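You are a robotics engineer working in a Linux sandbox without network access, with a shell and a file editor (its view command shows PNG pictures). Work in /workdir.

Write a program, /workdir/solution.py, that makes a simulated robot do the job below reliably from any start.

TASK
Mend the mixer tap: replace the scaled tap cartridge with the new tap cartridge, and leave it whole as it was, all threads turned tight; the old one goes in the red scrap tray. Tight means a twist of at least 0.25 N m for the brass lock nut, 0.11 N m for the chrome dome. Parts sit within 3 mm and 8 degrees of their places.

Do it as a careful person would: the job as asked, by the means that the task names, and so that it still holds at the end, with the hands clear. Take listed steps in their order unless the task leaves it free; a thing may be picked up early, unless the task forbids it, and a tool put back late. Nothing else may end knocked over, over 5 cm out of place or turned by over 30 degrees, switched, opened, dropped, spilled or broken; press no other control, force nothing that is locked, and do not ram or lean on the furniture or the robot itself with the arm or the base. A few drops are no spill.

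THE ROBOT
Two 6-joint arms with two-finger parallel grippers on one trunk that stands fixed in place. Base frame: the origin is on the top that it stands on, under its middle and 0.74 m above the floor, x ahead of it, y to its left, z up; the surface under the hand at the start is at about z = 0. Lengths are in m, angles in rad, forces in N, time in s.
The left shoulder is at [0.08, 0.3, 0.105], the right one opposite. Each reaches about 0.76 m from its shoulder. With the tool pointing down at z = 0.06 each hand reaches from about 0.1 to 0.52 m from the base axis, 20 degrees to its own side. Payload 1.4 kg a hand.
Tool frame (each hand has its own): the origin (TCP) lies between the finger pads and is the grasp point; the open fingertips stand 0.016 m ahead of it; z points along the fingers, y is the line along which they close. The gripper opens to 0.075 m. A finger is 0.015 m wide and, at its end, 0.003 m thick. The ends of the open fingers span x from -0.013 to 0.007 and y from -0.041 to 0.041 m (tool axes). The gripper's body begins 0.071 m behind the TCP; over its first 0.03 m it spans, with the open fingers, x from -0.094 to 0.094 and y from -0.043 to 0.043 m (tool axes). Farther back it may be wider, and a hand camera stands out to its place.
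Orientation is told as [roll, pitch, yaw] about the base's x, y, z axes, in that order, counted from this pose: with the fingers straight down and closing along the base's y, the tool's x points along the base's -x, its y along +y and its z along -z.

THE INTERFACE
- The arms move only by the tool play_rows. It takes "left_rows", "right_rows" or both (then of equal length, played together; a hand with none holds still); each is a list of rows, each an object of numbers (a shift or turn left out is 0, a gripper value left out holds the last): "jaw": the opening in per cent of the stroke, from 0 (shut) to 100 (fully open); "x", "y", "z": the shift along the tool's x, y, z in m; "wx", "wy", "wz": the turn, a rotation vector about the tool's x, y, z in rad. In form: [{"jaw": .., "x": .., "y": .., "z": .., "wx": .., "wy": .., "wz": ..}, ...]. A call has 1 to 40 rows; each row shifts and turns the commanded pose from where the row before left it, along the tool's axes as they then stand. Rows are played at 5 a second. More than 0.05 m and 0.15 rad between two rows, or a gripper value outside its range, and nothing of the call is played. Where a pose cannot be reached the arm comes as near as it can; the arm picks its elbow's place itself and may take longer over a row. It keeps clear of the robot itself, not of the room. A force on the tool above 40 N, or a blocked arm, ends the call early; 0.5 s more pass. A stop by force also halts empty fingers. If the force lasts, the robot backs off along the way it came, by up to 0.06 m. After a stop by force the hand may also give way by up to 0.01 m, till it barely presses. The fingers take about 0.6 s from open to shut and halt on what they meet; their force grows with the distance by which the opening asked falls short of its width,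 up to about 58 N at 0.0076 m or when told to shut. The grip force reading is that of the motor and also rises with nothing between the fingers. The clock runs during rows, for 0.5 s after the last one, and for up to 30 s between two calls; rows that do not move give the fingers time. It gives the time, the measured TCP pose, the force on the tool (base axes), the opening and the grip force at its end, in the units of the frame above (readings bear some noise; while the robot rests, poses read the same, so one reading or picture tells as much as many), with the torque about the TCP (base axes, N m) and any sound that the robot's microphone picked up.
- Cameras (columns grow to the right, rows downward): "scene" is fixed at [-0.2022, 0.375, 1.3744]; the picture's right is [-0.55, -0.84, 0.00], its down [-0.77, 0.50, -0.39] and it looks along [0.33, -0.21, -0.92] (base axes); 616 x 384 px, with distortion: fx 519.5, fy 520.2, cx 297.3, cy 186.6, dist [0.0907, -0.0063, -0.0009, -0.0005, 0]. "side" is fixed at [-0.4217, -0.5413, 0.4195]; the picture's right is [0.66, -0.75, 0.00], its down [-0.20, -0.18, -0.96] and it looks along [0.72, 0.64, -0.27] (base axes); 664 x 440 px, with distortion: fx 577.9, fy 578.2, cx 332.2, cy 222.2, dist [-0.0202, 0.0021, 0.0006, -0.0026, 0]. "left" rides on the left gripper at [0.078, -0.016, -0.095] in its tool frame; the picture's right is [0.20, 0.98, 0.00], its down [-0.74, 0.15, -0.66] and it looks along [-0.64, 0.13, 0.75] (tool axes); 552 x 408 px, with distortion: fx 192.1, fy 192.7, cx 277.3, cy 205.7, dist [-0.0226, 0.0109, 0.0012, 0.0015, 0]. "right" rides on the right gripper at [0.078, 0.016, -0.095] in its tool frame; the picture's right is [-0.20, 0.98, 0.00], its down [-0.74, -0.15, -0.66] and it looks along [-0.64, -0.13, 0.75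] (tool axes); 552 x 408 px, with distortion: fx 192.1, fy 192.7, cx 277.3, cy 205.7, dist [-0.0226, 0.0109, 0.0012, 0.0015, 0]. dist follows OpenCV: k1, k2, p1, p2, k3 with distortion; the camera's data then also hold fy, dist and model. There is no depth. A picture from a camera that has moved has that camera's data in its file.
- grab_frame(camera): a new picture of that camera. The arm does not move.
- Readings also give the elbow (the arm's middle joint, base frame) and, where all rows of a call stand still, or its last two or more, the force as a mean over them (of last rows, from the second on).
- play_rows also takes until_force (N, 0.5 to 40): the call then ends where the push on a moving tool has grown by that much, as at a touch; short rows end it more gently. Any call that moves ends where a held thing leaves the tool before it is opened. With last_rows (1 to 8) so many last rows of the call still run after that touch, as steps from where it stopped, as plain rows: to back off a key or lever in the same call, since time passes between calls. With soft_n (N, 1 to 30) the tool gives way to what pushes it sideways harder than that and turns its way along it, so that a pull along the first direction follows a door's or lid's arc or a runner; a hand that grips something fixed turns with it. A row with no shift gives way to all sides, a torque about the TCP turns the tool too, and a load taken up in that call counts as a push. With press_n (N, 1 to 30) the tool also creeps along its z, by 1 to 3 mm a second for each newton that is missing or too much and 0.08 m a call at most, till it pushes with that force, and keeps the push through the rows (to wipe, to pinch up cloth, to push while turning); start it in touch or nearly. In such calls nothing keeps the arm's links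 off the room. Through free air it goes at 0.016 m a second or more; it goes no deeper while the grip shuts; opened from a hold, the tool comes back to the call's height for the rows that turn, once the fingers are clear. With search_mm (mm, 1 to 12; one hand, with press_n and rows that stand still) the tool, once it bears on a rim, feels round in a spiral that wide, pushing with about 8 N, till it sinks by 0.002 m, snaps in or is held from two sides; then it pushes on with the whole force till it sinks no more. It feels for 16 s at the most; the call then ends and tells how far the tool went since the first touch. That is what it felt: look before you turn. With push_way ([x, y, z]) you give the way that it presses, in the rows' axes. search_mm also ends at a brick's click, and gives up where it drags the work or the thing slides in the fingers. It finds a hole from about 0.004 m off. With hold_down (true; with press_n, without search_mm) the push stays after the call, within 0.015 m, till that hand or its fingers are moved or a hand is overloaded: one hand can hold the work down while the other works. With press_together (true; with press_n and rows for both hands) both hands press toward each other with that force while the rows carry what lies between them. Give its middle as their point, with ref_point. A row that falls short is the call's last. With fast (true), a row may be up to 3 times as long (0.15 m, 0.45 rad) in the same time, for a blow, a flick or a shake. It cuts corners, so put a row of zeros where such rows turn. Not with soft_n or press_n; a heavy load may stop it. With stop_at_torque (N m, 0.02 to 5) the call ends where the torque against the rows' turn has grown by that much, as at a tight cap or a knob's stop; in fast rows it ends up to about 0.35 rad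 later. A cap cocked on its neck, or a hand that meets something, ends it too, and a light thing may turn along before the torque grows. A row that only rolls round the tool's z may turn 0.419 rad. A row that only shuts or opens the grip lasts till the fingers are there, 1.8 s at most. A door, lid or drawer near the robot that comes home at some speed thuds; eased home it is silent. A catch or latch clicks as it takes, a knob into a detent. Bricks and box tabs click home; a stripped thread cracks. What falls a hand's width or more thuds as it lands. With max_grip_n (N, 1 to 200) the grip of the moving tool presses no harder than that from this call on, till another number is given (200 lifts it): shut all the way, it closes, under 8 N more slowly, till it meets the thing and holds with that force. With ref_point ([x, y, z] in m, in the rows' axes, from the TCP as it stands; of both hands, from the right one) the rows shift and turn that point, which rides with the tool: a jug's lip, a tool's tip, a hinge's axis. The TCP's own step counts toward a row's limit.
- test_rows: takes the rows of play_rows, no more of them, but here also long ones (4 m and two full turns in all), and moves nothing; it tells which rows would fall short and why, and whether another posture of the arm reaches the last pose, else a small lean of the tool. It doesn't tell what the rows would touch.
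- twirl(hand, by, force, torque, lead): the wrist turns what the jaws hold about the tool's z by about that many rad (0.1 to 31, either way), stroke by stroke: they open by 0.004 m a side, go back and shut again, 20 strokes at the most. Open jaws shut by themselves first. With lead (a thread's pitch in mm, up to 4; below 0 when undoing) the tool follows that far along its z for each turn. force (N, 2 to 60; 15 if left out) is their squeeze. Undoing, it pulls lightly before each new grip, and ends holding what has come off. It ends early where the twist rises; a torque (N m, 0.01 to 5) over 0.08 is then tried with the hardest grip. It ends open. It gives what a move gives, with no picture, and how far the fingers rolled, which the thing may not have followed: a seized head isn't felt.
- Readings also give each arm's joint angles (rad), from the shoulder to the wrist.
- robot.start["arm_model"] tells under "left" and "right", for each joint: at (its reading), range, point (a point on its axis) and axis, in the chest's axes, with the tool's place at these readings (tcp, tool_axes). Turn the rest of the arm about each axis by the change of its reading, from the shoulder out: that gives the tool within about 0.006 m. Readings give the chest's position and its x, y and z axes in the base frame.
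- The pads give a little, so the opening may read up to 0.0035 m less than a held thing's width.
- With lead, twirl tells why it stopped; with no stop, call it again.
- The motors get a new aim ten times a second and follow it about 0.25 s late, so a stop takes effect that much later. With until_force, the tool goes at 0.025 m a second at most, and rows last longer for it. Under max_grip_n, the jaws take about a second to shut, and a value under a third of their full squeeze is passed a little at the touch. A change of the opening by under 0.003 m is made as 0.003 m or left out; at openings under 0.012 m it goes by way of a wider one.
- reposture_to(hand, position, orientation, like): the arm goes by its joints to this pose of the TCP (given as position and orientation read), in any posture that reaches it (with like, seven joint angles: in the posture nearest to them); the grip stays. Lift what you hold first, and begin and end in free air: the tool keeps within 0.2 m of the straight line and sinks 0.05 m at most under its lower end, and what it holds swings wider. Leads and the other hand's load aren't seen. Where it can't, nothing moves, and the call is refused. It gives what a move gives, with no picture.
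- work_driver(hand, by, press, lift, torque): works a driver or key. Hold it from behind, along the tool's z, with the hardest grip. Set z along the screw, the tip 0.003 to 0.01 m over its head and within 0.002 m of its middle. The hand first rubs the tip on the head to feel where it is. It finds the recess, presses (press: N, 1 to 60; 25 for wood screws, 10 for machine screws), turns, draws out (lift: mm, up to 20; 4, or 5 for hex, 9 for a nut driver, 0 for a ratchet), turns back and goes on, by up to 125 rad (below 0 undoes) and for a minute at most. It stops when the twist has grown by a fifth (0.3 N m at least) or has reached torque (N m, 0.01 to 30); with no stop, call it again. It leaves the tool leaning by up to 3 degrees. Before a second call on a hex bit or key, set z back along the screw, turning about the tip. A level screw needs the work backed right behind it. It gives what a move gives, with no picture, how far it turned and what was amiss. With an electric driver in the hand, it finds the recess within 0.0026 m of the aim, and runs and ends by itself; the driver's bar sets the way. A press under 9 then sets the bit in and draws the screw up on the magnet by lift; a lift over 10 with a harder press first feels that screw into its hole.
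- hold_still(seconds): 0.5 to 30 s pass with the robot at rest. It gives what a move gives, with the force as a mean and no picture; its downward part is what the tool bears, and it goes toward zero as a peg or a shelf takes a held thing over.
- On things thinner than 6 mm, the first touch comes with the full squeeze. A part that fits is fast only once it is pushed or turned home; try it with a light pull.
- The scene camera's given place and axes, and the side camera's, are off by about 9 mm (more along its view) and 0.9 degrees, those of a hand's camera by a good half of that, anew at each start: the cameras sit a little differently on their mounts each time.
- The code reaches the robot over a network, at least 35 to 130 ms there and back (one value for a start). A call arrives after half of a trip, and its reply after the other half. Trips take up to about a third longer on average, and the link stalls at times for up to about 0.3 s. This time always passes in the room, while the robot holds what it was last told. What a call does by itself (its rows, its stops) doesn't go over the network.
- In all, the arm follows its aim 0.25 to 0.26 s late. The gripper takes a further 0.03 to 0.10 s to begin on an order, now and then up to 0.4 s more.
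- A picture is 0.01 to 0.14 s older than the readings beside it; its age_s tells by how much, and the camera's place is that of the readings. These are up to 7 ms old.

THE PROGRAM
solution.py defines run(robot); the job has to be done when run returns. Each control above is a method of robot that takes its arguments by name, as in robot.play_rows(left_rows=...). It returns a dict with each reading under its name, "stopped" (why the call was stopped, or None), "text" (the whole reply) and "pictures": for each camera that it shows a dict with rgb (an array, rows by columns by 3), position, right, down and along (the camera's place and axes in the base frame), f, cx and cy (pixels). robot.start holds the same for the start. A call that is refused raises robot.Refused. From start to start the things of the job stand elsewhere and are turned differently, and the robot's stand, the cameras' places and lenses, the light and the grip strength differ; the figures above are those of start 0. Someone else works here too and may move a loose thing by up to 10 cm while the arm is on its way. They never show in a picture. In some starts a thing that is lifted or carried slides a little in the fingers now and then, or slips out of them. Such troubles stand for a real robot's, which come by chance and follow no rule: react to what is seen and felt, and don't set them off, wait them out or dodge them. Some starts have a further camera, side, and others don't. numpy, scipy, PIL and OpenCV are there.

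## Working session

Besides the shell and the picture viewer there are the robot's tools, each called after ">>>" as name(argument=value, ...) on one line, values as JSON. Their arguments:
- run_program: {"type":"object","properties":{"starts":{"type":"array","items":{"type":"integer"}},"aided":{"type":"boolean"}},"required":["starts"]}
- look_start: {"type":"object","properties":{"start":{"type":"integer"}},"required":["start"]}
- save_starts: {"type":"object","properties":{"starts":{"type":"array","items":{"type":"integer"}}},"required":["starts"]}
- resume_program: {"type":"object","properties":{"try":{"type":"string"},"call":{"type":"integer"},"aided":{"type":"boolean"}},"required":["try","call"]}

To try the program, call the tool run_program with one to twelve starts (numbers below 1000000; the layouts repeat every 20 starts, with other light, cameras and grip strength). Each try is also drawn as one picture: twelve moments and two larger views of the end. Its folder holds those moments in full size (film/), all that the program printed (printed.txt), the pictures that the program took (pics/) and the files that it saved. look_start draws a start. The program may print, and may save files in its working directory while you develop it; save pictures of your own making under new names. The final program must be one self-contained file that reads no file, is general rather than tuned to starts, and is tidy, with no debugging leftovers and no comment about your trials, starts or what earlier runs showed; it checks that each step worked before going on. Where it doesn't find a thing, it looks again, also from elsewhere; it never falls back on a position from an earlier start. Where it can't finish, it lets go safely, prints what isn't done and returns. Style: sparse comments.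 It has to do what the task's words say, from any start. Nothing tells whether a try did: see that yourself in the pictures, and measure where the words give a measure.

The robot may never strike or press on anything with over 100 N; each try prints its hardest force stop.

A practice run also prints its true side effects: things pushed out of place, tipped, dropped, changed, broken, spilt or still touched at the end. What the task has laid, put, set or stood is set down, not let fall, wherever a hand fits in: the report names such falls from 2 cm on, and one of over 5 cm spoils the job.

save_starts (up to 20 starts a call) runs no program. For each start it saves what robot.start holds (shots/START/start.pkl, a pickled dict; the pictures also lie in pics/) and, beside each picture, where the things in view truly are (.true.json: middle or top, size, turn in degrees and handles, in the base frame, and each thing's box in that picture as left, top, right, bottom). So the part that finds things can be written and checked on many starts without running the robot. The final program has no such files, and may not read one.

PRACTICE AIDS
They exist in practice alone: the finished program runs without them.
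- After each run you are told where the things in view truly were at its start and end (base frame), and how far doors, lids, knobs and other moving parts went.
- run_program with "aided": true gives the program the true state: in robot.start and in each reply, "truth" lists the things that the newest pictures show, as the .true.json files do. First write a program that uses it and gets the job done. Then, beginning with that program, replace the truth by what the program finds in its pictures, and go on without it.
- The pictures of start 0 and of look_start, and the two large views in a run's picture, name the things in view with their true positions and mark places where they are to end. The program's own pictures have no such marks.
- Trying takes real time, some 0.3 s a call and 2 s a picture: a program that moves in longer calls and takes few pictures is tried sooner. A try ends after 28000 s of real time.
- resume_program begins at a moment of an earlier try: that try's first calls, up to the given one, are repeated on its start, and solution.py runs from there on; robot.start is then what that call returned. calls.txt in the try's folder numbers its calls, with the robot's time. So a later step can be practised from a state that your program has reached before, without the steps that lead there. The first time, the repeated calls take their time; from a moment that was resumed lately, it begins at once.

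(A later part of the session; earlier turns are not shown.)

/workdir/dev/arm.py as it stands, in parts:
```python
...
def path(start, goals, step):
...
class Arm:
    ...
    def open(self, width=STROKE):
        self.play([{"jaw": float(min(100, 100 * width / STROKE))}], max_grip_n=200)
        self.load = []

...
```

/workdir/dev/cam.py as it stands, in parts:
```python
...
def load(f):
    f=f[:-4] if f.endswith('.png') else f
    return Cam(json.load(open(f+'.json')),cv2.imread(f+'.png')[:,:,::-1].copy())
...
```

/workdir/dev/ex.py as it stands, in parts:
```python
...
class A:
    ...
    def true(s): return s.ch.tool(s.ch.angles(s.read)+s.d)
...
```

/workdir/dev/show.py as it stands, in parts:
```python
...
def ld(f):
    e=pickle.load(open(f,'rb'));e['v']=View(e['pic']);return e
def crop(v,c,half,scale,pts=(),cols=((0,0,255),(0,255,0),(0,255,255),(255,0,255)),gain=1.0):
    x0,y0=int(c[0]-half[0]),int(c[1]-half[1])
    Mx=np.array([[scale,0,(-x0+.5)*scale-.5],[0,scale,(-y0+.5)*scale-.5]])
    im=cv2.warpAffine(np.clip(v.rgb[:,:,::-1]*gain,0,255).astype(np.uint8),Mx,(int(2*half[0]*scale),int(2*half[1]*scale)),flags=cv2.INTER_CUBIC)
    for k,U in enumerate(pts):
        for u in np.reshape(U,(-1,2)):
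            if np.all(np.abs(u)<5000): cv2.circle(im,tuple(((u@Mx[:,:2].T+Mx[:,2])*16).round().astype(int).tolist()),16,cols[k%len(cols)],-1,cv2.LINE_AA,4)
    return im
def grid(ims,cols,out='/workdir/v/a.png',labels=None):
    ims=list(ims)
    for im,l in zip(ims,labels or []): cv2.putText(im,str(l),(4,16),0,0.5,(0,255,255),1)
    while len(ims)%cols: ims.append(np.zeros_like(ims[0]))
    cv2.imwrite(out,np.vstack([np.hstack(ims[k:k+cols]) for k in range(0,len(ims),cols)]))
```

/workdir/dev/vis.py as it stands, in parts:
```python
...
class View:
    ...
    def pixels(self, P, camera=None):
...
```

```bash
cd /workdir; cat dev/kin.py dev/arm.py
```

```text
from vis import *


class Chain:
    """Closed-form kinematics of one arm, with its measures taken from the robot's model."""

    def __init__(self, model, chest):
        point, axis = np.array(model["point"]) + chest, unit(model["axis"])
        axes, tcp = np.array(model["tool_axes"]).T, np.array(model["tcp"]) + chest
        self.foot = np.array([*point[0, :2], point[1, 2]])
        hinge = point[5] + axis[5] * ((point[6] - point[5]) @ axis[5])
        self.lengths = [np.linalg.norm(b - a) for a, b in zip((self.foot, point[1], point[3], point[4]),
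                                                              (point[1], point[3], point[4], hinge))]
        self.offset = axes.T @ (tcp - hinge)
        used = [0, 1, 3, 4, 5, 6]
        now = self.angles(pose(axes, tcp))
        sign = np.sign([axis[0, 2], 1, 1, 1, 1, 1])
        span = (np.array(model["range"]) - np.array(model["at"])[:, None])[used] * sign[:, None] + now[:, None]
        self.low, self.high = span.min(1), span.max(1)

    def angles(self, T):
        """Joint angles for a tool pose; the elbow's is NaN where the arm is too short."""
        shoulder, upper, fore, link = self.lengths
        hinge = T[:3, 3] - T[:3, :3] @ self.offset - self.foot
        swing = np.arctan2(hinge[1], hinge[0])
        R = turn(-Z * swing) @ T[:3, :3]
        pitch, side = np.arctan2(R[0, 2], R[2, 2]) % (2 * np.pi), np.arcsin(np.clip(R[1, 2], -1, 1))
        r, z = np.hypot(*hinge[:2]) - shoulder - link * np.sin(pitch), hinge[2] - link * np.cos(pitch)
        c = (r * r + z * z - upper ** 2 - fore ** 2) / (2 * upper * fore)
        elbow = np.arccos(c) if abs(c) <= 1 else np.nan
        lift = np.arctan2(r, z) - np.arctan2(fore * np.sin(elbow), upper + fore * np.cos(elbow))
        return np.array([swing, lift, elbow, pitch - lift - elbow, side, np.arctan2(R[1, 0], R[1, 1])])

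    def joints(self, q):
        """Shoulder, elbow, wrist and the wrist's second hinge."""
        slopes = np.r_[np.pi / 2, np.cumsum(q[1:4])]
        links = np.stack([np.sin(slopes), np.zeros(4), np.cos(slopes)], 1) * np.array(self.lengths)[:, None]
        return self.foot + np.cumsum(links, 0) @ turn(Z * q[0]).T

    def tool(self, q):
        R = turn(Z * q[0]) @ turn(Y * np.sum(q[1:4])) @ turn(-X * q[4]) @ turn(Z * q[5])
        return pose(R, self.joints(q)[3] + R @ self.offset)

    def margin(self, q):
        return -1.0 if np.isnan(q[2]) else min(np.min(q - self.low), np.min(self.high - q), q[2] - 0.15)
from kin import *

STROKE = 0.075
FRICTION = np.radians([0.2, 0.45, 0.5, 0.4, 0.5, 0.27])
PLAY = np.radians([0.25, 0.3, 0.4, 0.4, 0.25, 0.25])


def upright(p, yaw):
    return pose(turn(Z * yaw) @ DOWN, p)


def yaw_of(T):
    return np.arctan2(-T[0, 1], T[1, 1])


def raised(T, dz):
    return pose(T[:3, :3], T[:3, 3] + Z * dz)


def path(start, goals, step):
    poses = []
    for a, b in zip((start, *goals), goals):
        shift, w = (b - a)[:3, 3], turn_of(b[:3, :3] @ a[:3, :3].T)
        n = int(max(1, np.ceil(np.linalg.norm(shift) / step), np.ceil(np.linalg.norm(w) / 0.135)))
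        poses += [pose(turn(w * t) @ a[:3, :3], a[:3, 3] + shift * t) for t in np.arange(1, n + 1) / n]
    return poses


def read_pose(reply, side):
    return pose(Rotation.from_euler("xyz", reply[side + "_orientation"]).as_matrix() @ DOWN, reply[side + "_position"])


class Arm:
    """One arm, addressed in the tap's frame. Every look at the board refines what its readings are off by:
    the state holds joint offsets, joint play, the tap's place in the base frame and a turn of the camera."""

    def __init__(self, robot, start, side, tap):
        self.robot, self.side = robot, side
        self.chain = Chain(start["arm_model"][side], np.array(start["chest position"]))
        self.take(start)
        self.command = self.read.copy()
        self.state = np.r_[np.zeros(12), tap[:2, 3], np.arctan2(tap[1, 0], tap[0, 0]), np.zeros(3)]
        self.cov = np.diag(np.r_[np.radians([0.5, 0.7, 1, 2, 2, 3]), PLAY, 0.015, 0.015, 0.04, [0.004] * 3] ** 2)
        self.looked_at = self.angles
        view = View(start["pictures"][side])
        self.finger_shots = [(view, inv(self.read) @ view.pose, self.width)]
        self.mount, _ = fit_mount(self.finger_shots)
        self.load, self.aim, self.slack = [], self.tool(), np.zeros(6)
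        self.lag = np.stack([np.zeros(6), FRICTION], 1)
        self.lag_cov = np.tile(np.diag([0.005, 0.002]) ** 2, (6, 1, 1))

    def take(self, reply):
        self.reply, self.read = reply, read_pose(reply, self.side)
        self.angles = self.chain.angles(self.read)
        self.width = reply[self.side + "_grip_width"]
        self.force, self.moment = (np.array(reply[f"{self.side}_{name}"]) for name in ("force", "moment"))

    def base(self, state=None):
        x = self.state if state is None else state
        return inv(pose(turn(Z * x[14]), (x[12], x[13], 0)))

    def tool(self, state=None):
        x = self.state if state is None else state
        return self.base(x) @ self.chain.tool(self.angles + x[:6] + x[6:12])

    def camera(self, state=None):
        x = self.state if state is None else state
        return self.tool(x) @ pose(turn(x[15:18])) @ self.mount

    def angles_for(self, goal):
        return self.chain.angles(inv(self.base()) @ goal) - self.state[:6] - self.state[6:12]

    def reading_for(self, goal):
        return self.chain.tool(self.angles_for(goal))

    def look(self, solids, span=0.0):
        """A hand picture that carries the camera's true pose, and a mask of what hand and load hide."""
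        view = View(self.robot.grab_frame(camera=self.side)["pictures"][self.side])
        view.hidden = shade(view, hand_solids(self.width) + self.load, self.mount)
        kept = np.ones(18)
        kept[6:12] = 0.8 * np.exp(-np.linalg.norm(self.angles - self.looked_at))
        centre, cov = self.state * kept, self.cov * np.outer(kept, kept)
        cov[6:12, 6:12] += np.diag(PLAY ** 2 * (1 - kept[6:12] ** 2))
        first, reaches = centre, (6, 3, 2)
        if span:
            coarse = inv(board_shift(view, self.camera(centre), view.hidden, solids, span))

            def apart(x):
                T = coarse @ self.camera(x) @ pose(p=Z * 0.2)
                return np.r_[(T[:3, 3] - Z * 0.2) / 0.002, turn_of(T[:3, :3]) / 0.04]
            first, reaches = solve(apart, centre, np.linalg.cholesky(cov), centre, soft=30)[0], (9, 5, 3, 2)
        state, posterior, agree, expected = fit_board(view, self.camera, first, centre, cov, view.hidden, solids, reaches)
        view.board = agree if agree >= max(30, 0.55 * expected) else 0
        self.state, self.cov = (state, posterior) if view.board else (centre, cov)
        self.looked_at, view.pose = self.angles, self.camera()
        return view

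    def rows_to(self, T):
        R, shift = self.command[:3, :3], (T - self.command)[:3, 3]
        w = turn_of(R.T @ T[:3, :3])
        n = int(max(1, np.ceil(np.linalg.norm(shift) / 0.045), np.ceil(np.linalg.norm(w) / 0.148)))
        self.command = T.copy()
        return [dict(zip(("x", "y", "z", "wx", "wy", "wz"), map(float, np.r_[(R @ turn(w * i / n)).T @ shift, w] / n)))
                for i in range(n)]

    def play(self, rows, **options):
        """Plays the rows; False where they ended early or fell short."""
        for i in range(0, len(rows), 40):
            self.take(self.robot.play_rows(**{self.side + "_rows": rows[i:i + 40]}, **options))
            if self.reply["stopped"] or "out of reach" in self.reply["text"]:
                self.command, self.aim, self.slack = self.read.copy(), self.tool(), np.zeros(6)
                return False
        return True

    def move(self, *goals, step=0.015, touching=False):
        """Straight moves through the goals. Each joint is led by what its friction and sag take from it."""
        start = self.aim if touching else self.tool()
        last, rows = self.angles_for(start), []
        for T in path(start, goals, step):
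            q = self.angles_for(T)
            self.slack = np.clip(self.slack + (q - last) / 0.0015, -1, 1)
            rows += self.rows_to(self.chain.tool(q + self.lag[:, 0] + self.lag[:, 1] * self.slack))
            last = q
        self.aim, before = goals[-1], self.angles
        done = self.play(rows)
        if done and not touching:
            self.learn(np.linalg.norm(self.angles - before))
        return done

    def learn(self, travel):
        h = np.stack([np.ones(6), self.slack], 1)
        P = self.lag_cov + np.diag([0.0012 ** 2 + (0.004 * travel) ** 2, 0.0003 ** 2])
        Ph = np.einsum("jab,jb->ja", P, h)
        gain = Ph / (np.sum(h * Ph, 1) + 0.0015 ** 2)[:, None]
        surprise = self.chain.angles(self.command) - self.angles - np.sum(h * self.lag, 1)
        self.lag = np.clip(self.lag + gain * np.clip(surprise, -0.02, 0.02)[:, None], [-0.04, 0.001], [0.04, 0.02])
        self.lag_cov = P - gain[:, :, None] * Ph[:, None]

    def settle(self, goal, within=0.0005, tries=5):
        for _ in range(tries):
            off = inv(goal) @ self.tool()
            if np.linalg.norm(off[:3, 3] * [1, 1, 0.4]) < within and np.linalg.norm(turn_of(off[:3, :3])) < 15 * within:
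                break
            self.move(goal)

    def open(self, width=STROKE):
        self.play([{"jaw": float(min(100, 100 * width / STROKE))}], max_grip_n=200)
        self.load = []

    def grip(self, force):
        self.play([{"jaw": 0}, {}], max_grip_n=force)
```

```bash
cd /workdir; cat dev/xp.py dev/dbg.py dev/show.py dev/cam.py dev/m.py dev/lg; cat solution.py
```

```text
from arm import *
import dbg,pickle
from dbg import log,tell,save,restore,S
dbg.hook(Arm)
def begin(robot,i,side=None):
    robot=dbg.Spy(robot);B=dbg.true_tap(i);st=pickle.load(open(f'/workdir/shots/{i}/start.pkl','rb'))
    a=Arm(robot,st,side or ('left' if B[1,3]>0 else 'right'),B);return robot,a
def again(robot,i,tag):
    robot=dbg.Spy(robot);dbg.true_tap(i);a=restore(tag);a.robot=robot
    if not hasattr(a,'lag'): a.aim,a.slack,a.lag,a.lag_cov=a.tool(),np.zeros(6),np.stack([np.zeros(6), FRICTION], 1),np.tile(np.diag([0.005, 0.002]) ** 2, (6, 1, 1))
    return robot,a
def at(z,yaw=0,x=0,y=0): return upright([x,y,z],yaw)
def centre(a,G,top,n=2,tol=0.0006):
    for k in range(n):
        a.look(tap_solids(top))
        if np.linalg.norm((a.tool()-G)[:2,3])<tol: break
        a.settle(G)
def hold(z,yaw=0,x=0,y=0,deep=0.003): return upright([x,y,z],yaw)@pose(p=X*deep)
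"""dev-only logging hooks"""
import pickle,os,numpy as np,cv2,time
S={'n':0,'calls':0,'truth':{},'pic':None}
def log(*a):
    with open('log.txt','a') as f: print(*[np.round(x,4).tolist() if isinstance(x,(np.ndarray,float)) else x for x in a],file=f)
def desc(T): return f"p{(T[:3,3]*1000).round(1).tolist()} tilt{np.degrees(T[:2,2]).round(1).tolist()} yaw{np.degrees(np.arctan2(-T[0,1],T[1,1])):.1f}"
class Spy:
    def __init__(s,robot): s._r=robot;s.start=robot.start;s.Refused=robot.Refused
    def __getattr__(s,name):
        def f(**k):
            S['calls']+=1
            r=getattr(s._r,name)(**k)
            if name=='grab_frame':
                S['pic']=r['pictures'][k['camera']];S['truth']={t['name']:t for t in r.get('truth',[]) if 'centre' in t}
            return r
        return f
    def __getstate__(s): return {}
    def __setstate__(s,d): pass
def tell(*names):
    B=S['B'];Bi=np.linalg.inv(B)
    for k,t in S['truth'].items():
        if any(n in k for n in names): log('   TRUTH',k,((Bi[:3,:3]@t['centre']+Bi[:3,3])*1000).round(1),'yaw',int((t['yaw']-np.degrees(np.arctan2(B[1,0],B[0,0]))-90+180.5)%360-180),'tilt',t['tilt'],t['foot_top_z'])
def true_tap(i):
    from cam import truth,Rz
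    d=truth(i%20)['chrome dome'];B=np.eye(4);B[:3,:3]=Rz(np.radians(d['yaw']-90));B[:2,3]=d['centre'][:2];S['B']=B;return B
def hook(Arm):
    import inspect
    play,look=Arm.play,Arm.look
    def who(): return '/'.join([f.function for f in inspect.stack(0)[2:5]][::-1])
    def p(s,rows,**o):
        ok=play(s,rows,**o);r=s.reply
        extra=[l[:150] for l in r['text'].split('\n') if not l.startswith(('left_','right_','chest','clock')) and 'joints allow' not in l]
        log(S['calls'],s.side[0],who(),f"t{r['clock']}",desc(s.tool()),'lag',((s.command-s.read)[:3,3]*1000).round(1),'F',s.force,'M',s.moment,'w',s.width,r[s.side+'_grasp_force'],*extra);return ok
    def l(s,*a,**k):
        old=s.tool();v=look(s,*a,**k);n=f"{S['calls']:03d}"
        cv2.imwrite(f'my_{n}.png',v.rgb[:,:,::-1].astype(np.uint8))
        pickle.dump(dict(pic=S['pic'],C=v.pose,M=s.mount,T=s.tool(),w=s.width,truth=S['truth'],B=S.get('B'),read=s.read,hidden=v.hidden.astype(np.uint8),who=who()),open(f'my_{n}.pkl','wb'))
        log(S['calls'],s.side[0],who(),'LOOK',v.board,desc(s.tool()),'shift',((s.tool()-old)[:3,3]*1000).round(1));return v
    Arm.play,Arm.look=p,l
def save(tag,obj): pickle.dump((S['calls'],obj),open(f'/workdir/dev/state_{tag}.pkl','wb'));log('SAVED',tag,S['calls'])
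def restore(tag):
    S['calls'],obj=pickle.load(open(f'/workdir/dev/state_{tag}.pkl','rb'));return obj
from vis import *
import pickle
def ld(f):
    e=pickle.load(open(f,'rb'));e['v']=View(e['pic']);return e
def crop(v,c,half,scale,pts=(),cols=((0,0,255),(0,255,0),(0,255,255),(255,0,255)),gain=1.0):
    x0,y0=int(c[0]-half[0]),int(c[1]-half[1])
    Mx=np.array([[scale,0,(-x0+.5)*scale-.5],[0,scale,(-y0+.5)*scale-.5]])
    im=cv2.warpAffine(np.clip(v.rgb[:,:,::-1]*gain,0,255).astype(np.uint8),Mx,(int(2*half[0]*scale),int(2*half[1]*scale)),flags=cv2.INTER_CUBIC)
    for k,U in enumerate(pts):
        for u in np.reshape(U,(-1,2)):
            if np.all(np.abs(u)<5000): cv2.circle(im,tuple(((u@Mx[:,:2].T+Mx[:,2])*16).round().astype(int).tolist()),16,cols[k%len(cols)],-1,cv2.LINE_AA,4)
    return im
def grid(ims,cols,out='/workdir/v/a.png',labels=None):
    ims=list(ims)
    for im,l in zip(ims,labels or []): cv2.putText(im,str(l),(4,16),0,0.5,(0,255,255),1)
    while len(ims)%cols: ims.append(np.zeros_like(ims[0]))
    cv2.imwrite(out,np.vstack([np.hstack(ims[k:k+cols]) for k in range(0,len(ims),cols)]))
import numpy as np, cv2, json, pickle, glob
from scipy.spatial.transform import Rotation as Ro
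def Rz(a): return Ro.from_rotvec([0,0,a]).as_matrix()
def ortho(R):
    u,_,vt=np.linalg.svd(R); return u@vt
class Cam:
    def __init__(s,d,rgb=None):
        s.rgb=d['rgb'] if rgb is None else rgb
        s.p=np.array(d['position'],float); s.R=ortho(np.array([d['right'],d['down'],d['along']],float).T)
        s.f=np.array([d['f'],d.get('fy',d['f'])]); s.c=np.array([d['cx'],d['cy']]); s.k=np.array(d.get('dist',[0]*5),float)
    def px(s,P,p=None,R=None):
        p=s.p if p is None else p; R=s.R if R is None else R
        q=(np.asarray(P,float)-p)@R
        x=q[...,0]/q[...,2];y=q[...,1]/q[...,2];r2=x*x+y*y;k=s.k
        g=1+k[0]*r2+k[1]*r2*r2+k[4]*r2**3
        return np.stack([x*g+2*k[2]*x*y+k[3]*(r2+2*x*x),y*g+k[2]*(r2+2*y*y)+2*k[3]*x*y],-1)*s.f+s.c
    def ray(s,uv):
        uv=np.asarray(uv,float);K=np.array([[s.f[0],0,s.c[0]],[0,s.f[1],s.c[1]],[0,0,1]])
        n=cv2.undistortPointsIter(uv.reshape(-1,1,2),K,s.k,None,None,(3,30,1e-9)).reshape(uv.shape)
        return np.concatenate([n,np.ones(n.shape[:-1]+(1,))],-1)@s.R.T
    def on(s,uv,z):
        d=s.ray(uv); return s.p+d*((z-s.p[2])/d[...,2])[...,None]
def load(f):
    f=f[:-4] if f.endswith('.png') else f
    return Cam(json.load(open(f+'.json')),cv2.imread(f+'.png')[:,:,::-1].copy())
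def truth(i):
    T={}
    for f in glob.glob(f'/workdir/shots/{i}/pics/*.true.json'):
        for t in json.load(open(f))['things']:
            if 'centre' in t: T[t['name']]=t
    return T
def rectify(c,o,yaw,z,half=0.12,res=0.0005):
    g=np.arange(-half,half,res);X,Y=np.meshgrid(g,-g)
    P=np.stack([X,Y,np.full_like(X,z)],-1)@Rz(yaw).T+[o[0],o[1],0]
    uv=c.px(P).astype(np.float32)
    return cv2.remap(c.rgb,uv[...,0],uv[...,1],cv2.INTER_CUBIC)
import sys,cv2,numpy as np
# m.py out cols scale [crop x0,y0,x1,y1 | -] files...
a=sys.argv; cols=int(a[2]); s=float(a[3]); crop=None if a[4]=='-' else list(map(int,a[4].split(',')))
ims=[]
for f in a[5:]:
    im=cv2.imread(f)
    if crop: im=im[crop[1]:crop[3],crop[0]:crop[2]]
    im=cv2.resize(im,None,fx=s,fy=s,interpolation=cv2.INTER_CUBIC if s>1 else cv2.INTER_AREA)
    if ims: im=cv2.resize(im,ims[0].shape[1::-1])
    cv2.putText(im,f.split('/')[-1][:-4],(4,16),0,0.55,(0,255,255),1)
    ims.append(im)
while len(ims)%cols: ims.append(np.zeros_like(ims[0]))
cv2.imwrite(a[1],np.vstack([np.hstack(ims[k:k+cols]) for k in range(0,len(ims),cols)]))
#!/bin/bash
# usage: lg run [grep-pattern] [width]
f=$(ls -d /workdir/runs/$1*/ | head -1)log.txt
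sed 's/_run_code\///; s/<module>\///; s/run\///; s/ tap cartridge//; s/brass lock //; s/; the commanded pose.*//; s/ (right hand)//; s/ (left hand)//; s/the force on the tool changed by as much as was asked/TOUCH/; s/, / /g' $f | grep -E "${2:-.}" | cut -c1-${3:-200}
import sys; sys.path.insert(0,'/workdir/dev')
from xp import *
def run(robot):
    robot,a=begin(robot,28)
    L=lambda top=0.13:a.look(tap_solids(top))
    a.move(raised(a.tool(),0.035));a.move(at(0.16,0));a.look(tap_solids(),0.03);a.move(at(0.16,1.0));L();a.move(at(0.155,0));L()
    G=hold(0.119,0);a.move(G);centre(a,G,0.13);a.grip(40);L();tell('lever')
    for z in (0.13,0.135,0.14,0.145,0.15): a.move(hold(z),step=0.005,touching=True)
    a.load=[drum(0.023,-0.012,0.02),block((-0.085,0),(-.012,.012),(-0.012,0.006))];L(0.12);tell('lever')
    save('p',a)
    for dx,dy,dyaw in ((0.003,0,0),(0,-0.002,0),(0,0,15),(0,0,8),(-0.0013,0,0),(0,0,4),(0,0,0)):
        y=np.radians(dyaw);log('TRY',dx,dy,dyaw);G=hold(0.142,y,dx,dy);a.move(G,step=0.005);centre(a,G,0.12);L(0.12);tell('lever')
        for z in (0.128,0.12):
            a.move(hold(z,y,dx,dy),step=0.003,touching=True)
            if a.tool()[2,3]>z+0.003: break
        L();tell('lever')
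        a.move(hold(0.145,y,dx,dy),step=0.005,touching=True)
    a.move(hold(0.12),step=0.003,touching=True)
    for z in (0.115,0.11,0.105,0.1,0.095,0.09,0.085): a.move(hold(z),step=0.003,touching=True)
    L();tell('lever');a.move(hold(0.119),touching=True);a.move(hold(0.126),touching=True);L();tell('lever')
    a.move(hold(0.119),touching=True);a.open();a.move(at(0.16));L();tell('lever')
```

```bash
cd /workdir; cat dev/ex.py; ls runs; python3 - <<'E'
import json,glob
for f in sorted(glob.glob('shots/0/pics/*.true.json')):
    d=json.load(open(f)); print(f,[k for k in d]); 
    if 'scene' in f:
        for t in d['things']: print('  ',t)
E
```

```text
from kin import *
import pickle,os
_f=open('log.txt','w')
def log(*a):
    print(*[np.round(x,4).tolist() if isinstance(x,(np.ndarray,float)) else x for x in a],file=_f,flush=True)
def upright(p,yaw): return pose(turn(Z*yaw)@DOWN,p)
def yaw_of(T): return np.arctan2(-T[0,1],T[1,1])
def desc(T): return f"p{(T[:3,3]*1000).round(1).tolist()} tilt{np.degrees(T[:2,2]).round(1).tolist()} yaw{np.degrees(yaw_of(T)):.1f}"
class A:
    def __init__(s,robot,h,B,M=None,start=None):
        s.robot=robot;s.h=h;s.B=B;s.take(robot.start);s.cmd=s.read.copy()
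        st=start or robot.start
        s.ch=Chain(st['arm_model'][h],np.array(st['chest position']));s.d=np.zeros(6)
        v=View(st['pictures'][h]);r=pose(Rotation.from_euler('xyz',st[h+'_orientation']).as_matrix()@DOWN,st[h+'_position'])
        s.M,_=fit_mount([(v,inv(r)@v.pose,0.075)]);s.n=0;s.top=0.13;s.held=[]
    def take(s,r):
        h=s.h;s.r=r
        s.read=pose(Rotation.from_euler('xyz',r[h+'_orientation']).as_matrix()@DOWN,r[h+'_position']);s.w=r[h+'_grip_width']
    def true(s): return s.ch.tool(s.ch.angles(s.read)+s.d)
    def aim(s,G): return s.ch.tool(s.ch.angles(G)-s.d)
    def show(s,tag=''):
        r=s.r;h=s.h
        log(tag,'t',r['clock'],desc(inv(s.B)@s.true()),'cmd-read',((s.cmd-s.read)[:3,3]*1000).round(1),'F',r[h+'_force'],'M',r[h+'_moment'],'w',r[h+'_grip_width'],r[h+'_grasp_force'],r['stopped'] or '',[l for l in r['text'].split('\n') if not l.startswith(('left_','right_','chest','clock')) and 'joints allow' not in l] or '')
    def rows(s,T,step=0.02,ang=0.12):
        w=turn_of(s.cmd[:3,:3].T@T[:3,:3]);d=(T-s.cmd)[:3,3];n=int(max(1,np.ceil(np.linalg.norm(d)/step),np.ceil(np.linalg.norm(w)/ang)))
        R=s.cmd[:3,:3];out=[]
        for i in range(n):
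            out.append(dict(zip(('x','y','z','wx','wy','wz'),np.r_[R.T@d,w]/n)));R=R@turn(w/n)
        s.cmd=T.copy();return out
    def play(s,rows,tag='',**k):
        s.take(s.robot.play_rows(**{s.h+'_rows':rows},**k));s.show(tag)
        if s.r['stopped'] or 'out of reach' in s.r['text'] or 'press_n' in k or 'soft_n' in k: s.cmd=s.read.copy()
        return s.r
    def go(s,G,step=0.02,ang=0.12,tag='go',**k): return s.play(s.rows(s.aim(G),step,ang),tag,**k)
    def rel(s,d,step=0.02,tag='rel',roll=0,ang=0.12,**k):
        T=s.cmd@pose(turn(Z*roll));T[:3,3]+=d;return s.play(s.rows(T,step,ang),tag,**k)
    def nudge(s,G,tag='nudge',**k):
        T=s.aim(G);C=s.cmd.copy();C[:3,3]+=(T-s.read)[:3,3];C[:3,:3]=T[:3,:3]@s.read[:3,:3].T@C[:3,:3]
        return s.play(s.rows(C),tag,**k)
    def jaw(s,j,**k): return s.play([dict(jaw=j),{}],'jaw',**k)
    def pic(s,cam=None,name=None):
        r=s.robot.grab_frame(camera=cam or s.h);p=r['pictures'][cam or s.h];s.n+=1
        s.truth={t['name']:t for t in r.get('truth',[]) if 'centre' in t}
        name=name or f'{s.n:02d}'
        cv2.imwrite(f'my_{name}.png',p['rgb'][:,:,::-1]);s.last=dict(pic=p,read=s.read,M=s.M,w=s.w,truth=s.truth,B=s.B,d=s.d);s.name=name
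        pickle.dump(s.last,open(f'my_{name}.pkl','wb'))
        return View(p)
    def look(s,span=0.0,name=None):
        v=s.pic(name=name);hand=shade(v,hand_solids(s.w)+s.held,s.M);C=inv(s.B)@s.true()@s.M
        if span: C=board_shift(v,C,hand,tap_solids(s.top),span)
        C,cov,g,n=fit_board(v,C,hand,tap_solids(s.top),[.02]*3+[.1]*3)
        old=s.true()
        if g>50: s.d=s.ch.angles(s.B@C@inv(s.M))-s.ch.angles(s.read)
        s.last['C']=C;pickle.dump(s.last,open(f'my_{s.name}.pkl','wb'))
        log('LOOK',s.name,g,n,desc(inv(s.B)@s.true()),'shift',((s.true()-old)[:3,3]*1000).round(1));return v
    def tell(s,*names):
        for k,t in s.truth.items():
            if any(n in k for n in names): log('   TRUTH',k,(put(inv(s.B),t['centre'])*1000).round(1),t['size'],'yaw',round(t['yaw']-np.degrees(np.arctan2(s.B[1,0],s.B[0,0]))-90),'tilt',t['tilt'],t['foot_top_z'])
    def call(s,name,**k):
        s.take(getattr(s.robot,name)(**k));s.show(name);s.cmd=s.read.copy();return s.r
    def save(s,tag): pickle.dump((s.cmd,s.d,s.top),open(f'/workdir/dev/state_{tag}.pkl','wb'))
    def restore(s,tag): s.cmd,s.d,s.top=pickle.load(open(f'/workdir/dev/state_{tag}.pkl','rb'))
def setup(robot,i):
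    from cam import truth
    d=truth(i)['chrome dome'];B=pose(turn(Z*np.radians(d['yaw']-90)),[d['centre'][0],d['centre'][1],0])
    return A(robot,'left' if B[1,3]>0 else 'right',B,start=pickle.load(open(f'/workdir/shots/{i}/start.pkl','rb'))),B
def sweep(a,z0,z1,y0,y1,step=0.14):
    n=int(np.ceil(abs(y1-y0)/step));rows=[]
    for t in np.arange(1,n+1)/n: rows+=a.rows(a.aim(a.B@upright([0,0,z0+(z1-z0)*t],y0+(y1-y0)*t)),0.05,0.15)
    return rows
def settle(a,G,n=3,tol=0.0006):
    for k in range(n):
        a.look()
        if np.linalg.norm((a.true()-G)[:3,3])<tol: break
        a.nudge(G)
def undo(a,z,name,jaw,y0=-0.6,y1=2.0,grip=30):
    at=lambda z,yaw=0,x=0,y=0:a.B@upright([x,y,z],yaw)
    for k in range(12):
        a.go(at(z,y0),ang=0.14);settle(a,at(z,y0),2,0.001)
        a.jaw(0,max_grip_n=grip);z0=a.true()[2,3]
        rows=sweep(a,z+0.002,z+0.003,y0,y1)
        if k==0:
            for i in range(4): a.play(rows[i:i+1],'first')
            rows=rows[4:]
        a.play(rows,'stroke');a.look();a.tell(name)
        a.rel(Z*0.008,tag='pull')
        if a.true()[2,3]>z0+0.005: return True
        a.rel(-Z*0.010);a.jaw(jaw);z+=0.0015*(y1-y0)/6.283
def setdown(a,G,zc,jaw=100):
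    a.go(upright([*G[:2,3],0.15],yaw_of(G)));a.go(upright([*G[:2,3],zc+0.012],yaw_of(G)));settle(a,upright([*G[:2,3],zc+0.012],yaw_of(G)),1)
    a.rel(-Z*0.024,step=0.003,until_force=4,tag='down');a.look();a.tell('dome','nut','lever','scaled')
    a.jaw(jaw);a.rel(Z*0.03);a.look();a.tell('dome','nut','lever','scaled');a.rel(Z*0.09)
002_start1
003_start4
004_start15
004_start4
004_start8
008_start4
009_start4
010_start4
011_start4
012_start4
013_start4
014_start4
015_start4
016_start4
017_start4
018_start3
018_start4
018_start6
019_start24
019_start28
019_start3
019_start6
020_start4
021_start4
022_start4
023_start4
024_start28
shots/0/pics/000_left.true.json ['time_s', 'things']
shots/0/pics/000_right.true.json ['time_s', 'things']
shots/0/pics/000_scene.true.json ['time_s', 'things']
   {'name': 'new tap cartridge', 'centre': [0.077, -0.149, 0.032], 'size': [0.035, 0.038, 0.064], 'yaw': -18.0, 'tilt': 0, 'foot_top_z': [0.0, 0.064], 'box': [401, 200, 417, 215]}
   {'name': 'chrome dome', 'centre': [0.186, 0.114, 0.085], 'size': [0.054, 0.054, 0.034], 'yaw': -101.0, 'tilt': 0, 'foot_top_z': [0.068, 0.102], 'box': [296, 210, 318, 229]}
   {'name': 'tap lever', 'centre': [0.158, 0.119, 0.117], 'size': [0.042, 0.099, 0.027], 'yaw': -101.0, 'tilt': 0, 'foot_top_z': [0.103, 0.13], 'box': [299, 205, 323, 241]}
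   {'name': 'red scrap tray', 'top': [0.218, -0.092, 0.004], 'size': [0.108, 0.088], 'yaw': 112.0}
   {'name': 'leaflet', 'centre': [0.456, 0.233, 0.133], 'size': [0.42, 0.193, 0.265], 'yaw': -112.0, 'tilt': 0, 'foot_top_z': [0.0, 0.265], 'box': [114, 94, 299, 219]}
   {'name': 'red scrap tray', 'centre': [0.218, -0.092, 0.014], 'size': [0.12, 0.1, 0.028], 'yaw': -68.0, 'tilt': 0, 'foot_top_z': [0.0, 0.028], 'box': [336, 154, 388, 206]}
shots/0/pics/000_side.true.json ['time_s', 'things']
```

```bash
cd /workdir; python3 dev/m.py v/a.png 3 1 - shots/{0,1,2,3,4,5,6,7,8,9}/pics/000_scene.png shots/{10,11}/pics/000_scene.png; python3 dev/m.py v/b.png 3 1 - shots/{12,13,14,15,16,17,18,19}/pics/000_scene.png
```

```text
(no output)
```

View /workdir/v/a.png

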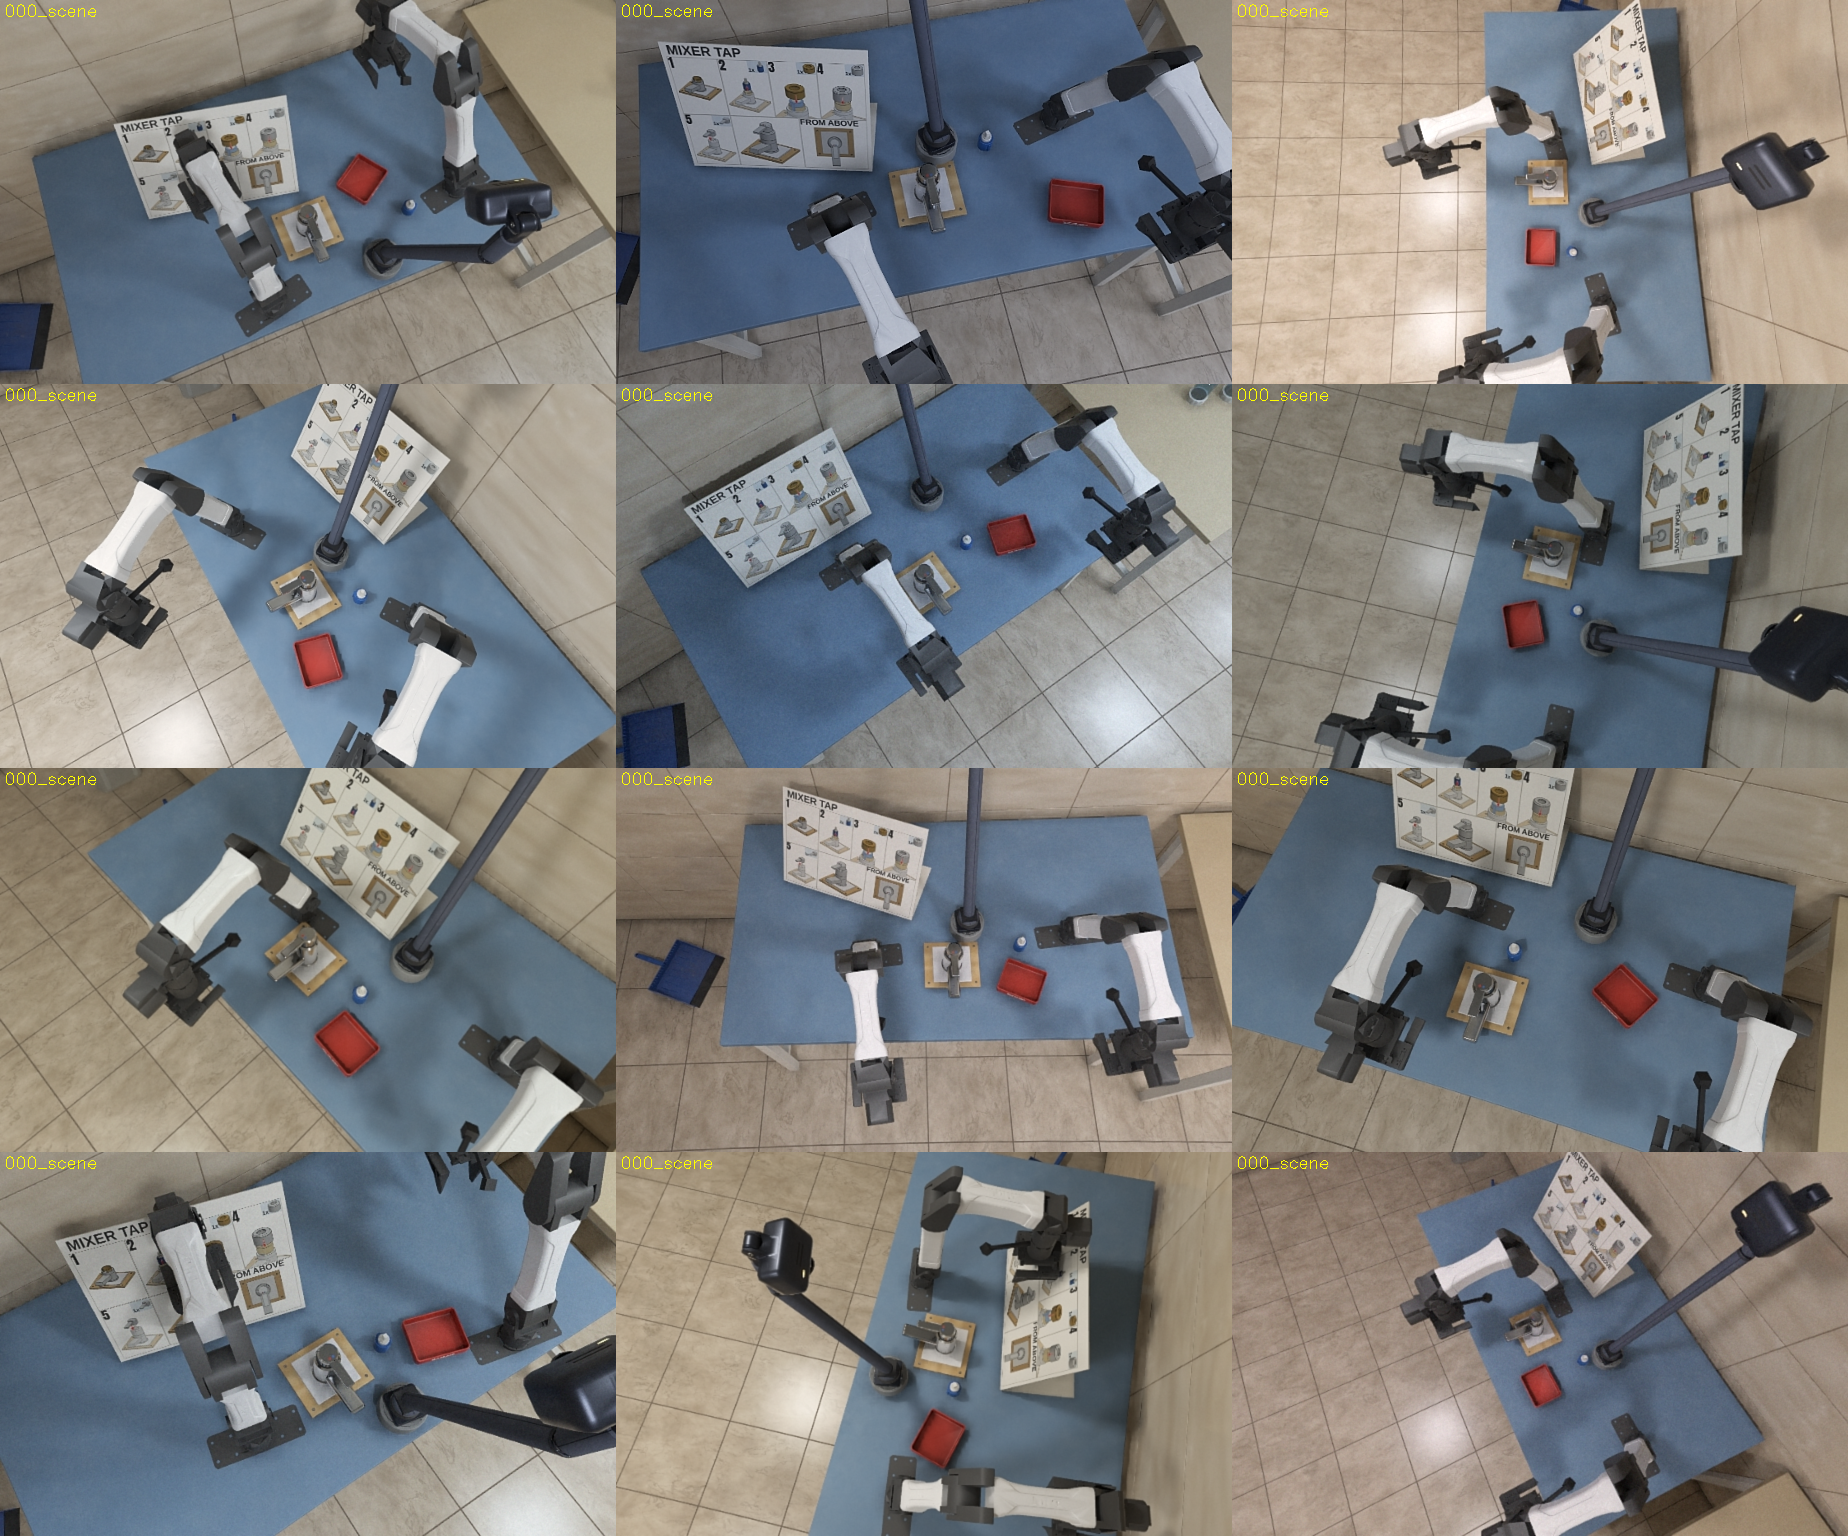

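View /workdir/v/b.png

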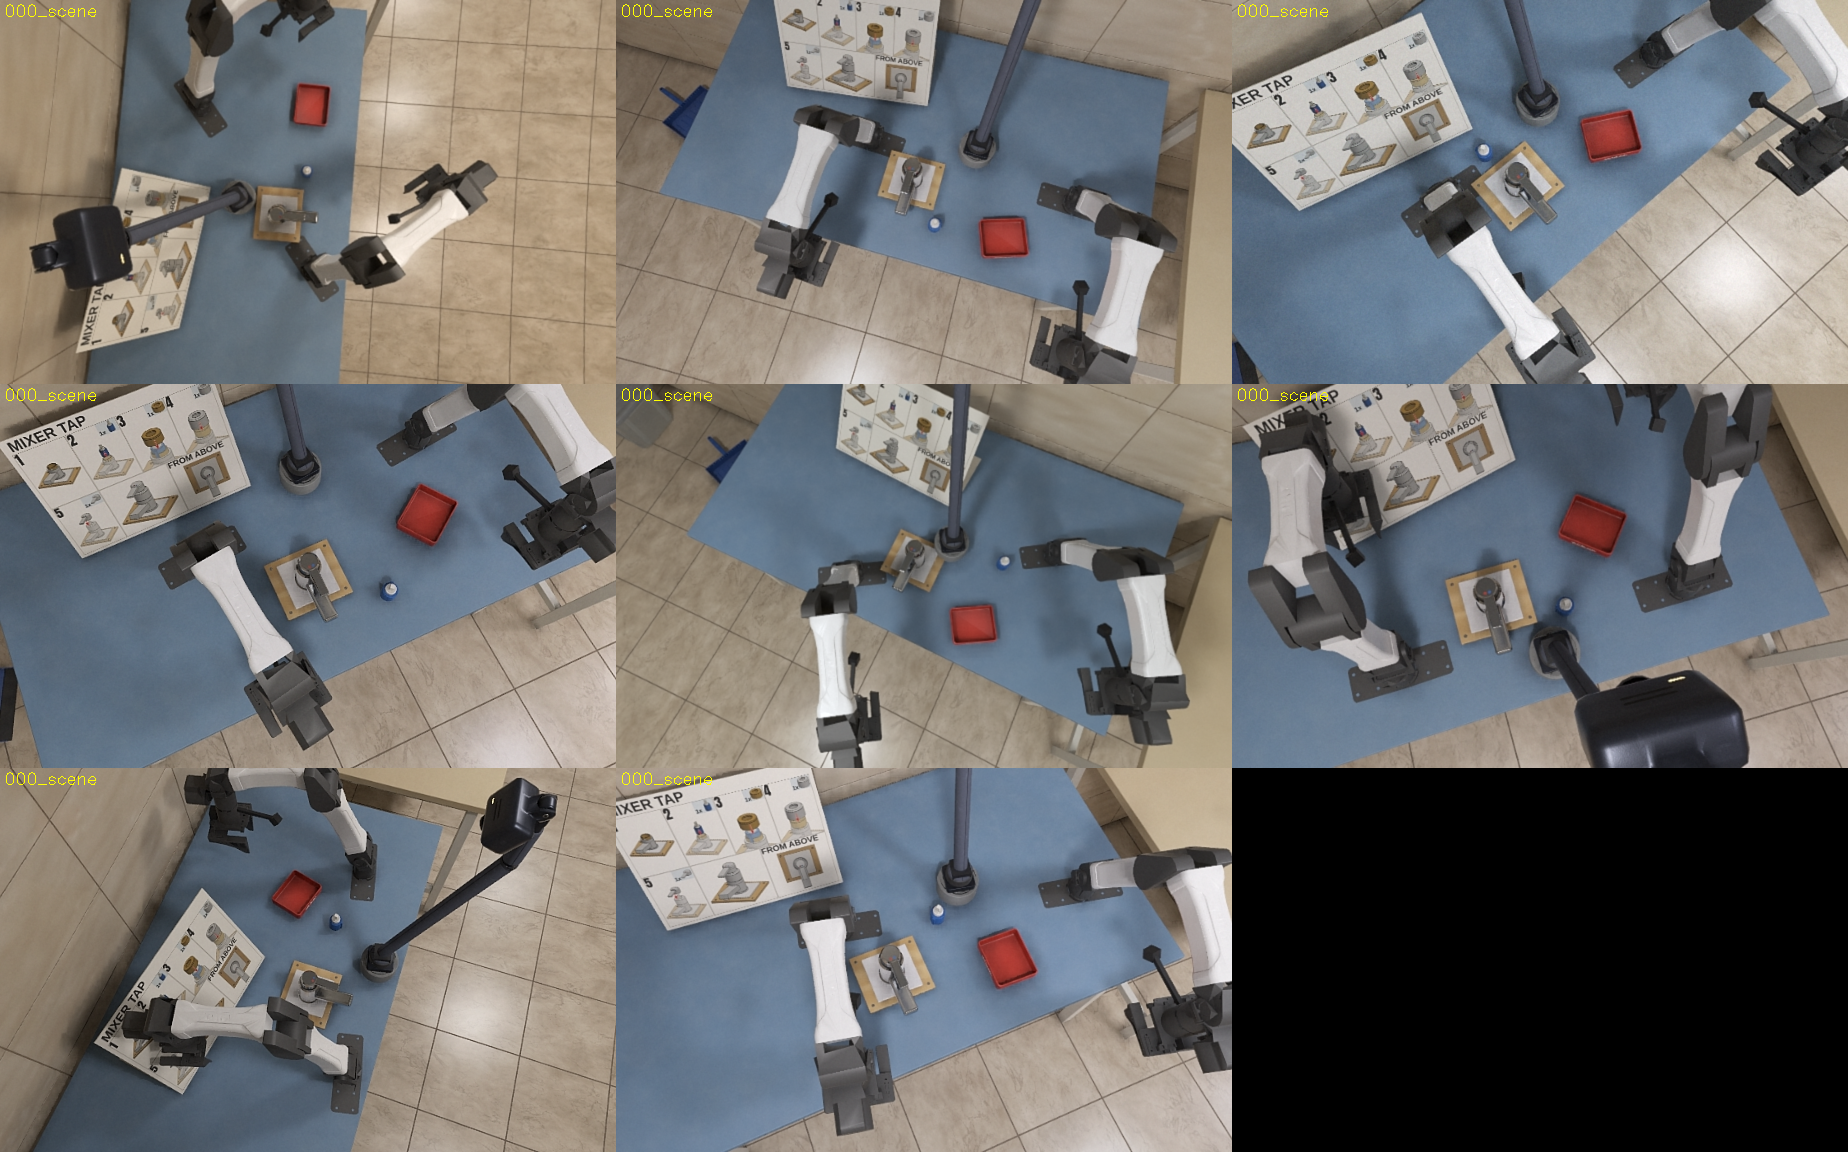

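```bash
cd /workdir; cat > /tmp/a.py <<'E'
import sys,glob;sys.path.insert(0,'dev')
from show import *
for d in ['010','013','014','015','016','020','021','022','023','024']:
    fs=sorted(glob.glob(f'runs/{d}_*/my_*.pkl'));print(d,len(fs),[ (f.split('my_')[1][:-4],round(pickle.load(open(f,'rb'))['w']*1000)) for f in fs][:40])
E
python3 /tmp/a.py
```

```text
010 24 [('01', 75), ('02', 75), ('03', 53), ('04', 68), ('05', 68), ('06', 53), ('07', 67), ('08', 67), ('09', 53), ('10', 67), ('11', 67), ('12', 53), ('13', 68), ('14', 68), ('15', 53), ('16', 53), ('17', 53), ('18', 53), ('19', 53), ('20', 75), ('21', 75), ('22', 75), ('23', 75), ('24', 75)]
013 14 [('354', 75), ('360', 75), ('368', 47), ('370', 47), ('372', 47), ('375', 0), ('378', 0), ('381', 75), ('384', 75), ('386', 75), ('388', 75), ('390', 75), ('392', 75), ('394', 75)]
014 10 [('376', 47), ('379', 47), ('382', 75), ('384', 75), ('386', 75), ('388', 75), ('393', 75), ('395', 34), ('401', 34), ('403', 34)]
015 17 [('396', 34), ('399', 34), ('401', 34), ('403', 34), ('406', 34), ('409', 55), ('411', 55), ('413', 55), ('415', 55), ('417', 55), ('419', 55), ('421', 55), ('424', 75), ('426', 75), ('428', 75), ('430', 75), ('432', 75)]
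016 28 [('439', 75), ('441', 34), ('444', 34), ('447', 34), ('449', 34), ('455', 34), ('457', 34), ('460', 34), ('466', 34), ('468', 34), ('471', 34), ('477', 34), ('479', 34), ('482', 34), ('488', 34), ('490', 34), ('493', 34), ('499', 34), ('501', 34), ('504', 34), ('507', 34), ('509', 34), ('512', 34), ('518', 34), ('520', 34), ('523', 34), ('526', 34), ('528', 34)]
020 27 [('449', 34), ('451', 34), ('452', 34), ('454', 34), ('459', 23), ('467', 23), ('470', 23), ('474', 50), ('477', 75), ('479', 75), ('483', 47), ('485', 47), ('486', 47), ('492', 47), ('495', 47), ('496', 47), ('498', 47), ('500', 48), ('502', 47), ('504', 47), ('506', 47), ('508', 47), ('510', 47), ('512', 47), ('514', 47), ('516', 47), ('518', 47)]
021 8 [('524', 47), ('530', 47), ('536', 47), ('541', 47), ('547', 47), ('572', 47), ('593', 47), ('614', 0)]
022 27 [('596', 75), ('598', 75), ('600', 75), ('608', 53), ('610', 53), ('611', 53), ('615', 53), ('620', 53), ('622', 53), ('623', 53), ('625', 53), ('627', 53), ('632', 53), ('634', 53), ('640', 53), ('642', 53), ('650', 53), ('652', 53), ('655', 53), ('659', 53), ('661', 53), ('663', 53), ('670', 53), ('675', 53), ('682', 53), ('687', 53), ('719', 53)]
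023 11 [('121', 75), ('123', 75), ('125', 75), ('127', 75), ('129', 75), ('132', 75), ('134', 47), ('141', 47), ('149', 47), ('171', 47), ('184', 47)]
024 38 [('003', 75), ('005', 75), ('007', 75), ('009', 75), ('014', 75), ('016', 41), ('022', 41), ('024', 41), ('030', 41), ('035', 41), ('038', 41), ('041', 41), ('047', 41), ('050', 41), ('053', 41), ('056', 41), ('059', 41), ('060', 41), ('062', 41), ('065', 41), ('071', 41), ('073', 41), ('075', 41), ('078', 41), ('083', 41), ('088', 41), ('091', 41), ('094', 41), ('100', 41), ('102', 41), ('105', 41), ('108', 41), ('111', 41), ('113', 41), ('116', 41), ('126', 42), ('129', 41), ('133', 75)]
```

```bash
cd /workdir; cat > /tmp/a.py <<'E'
import sys,glob;sys.path.insert(0,'dev')
from show import *
L=[('022','600'),('022','610'),('022','623'),('020','479'),('020','485'),('020','496'),('015','432'),('016','439'),('016','444'),('024','009'),('024','022'),('014','393')]
ims=[]
for d,n in L:
    e=ld(glob.glob(f'runs/{d}_*/my_{n}.pkl')[0]);v=e['v'];c=v.pixels(np.array([0,0,0.012]),e['M'])
    ims.append(crop(v,c,(80,80),3))
grid(ims,4,labels=L)
E
python3 /tmp/a.py
```

```text
(no output)
```

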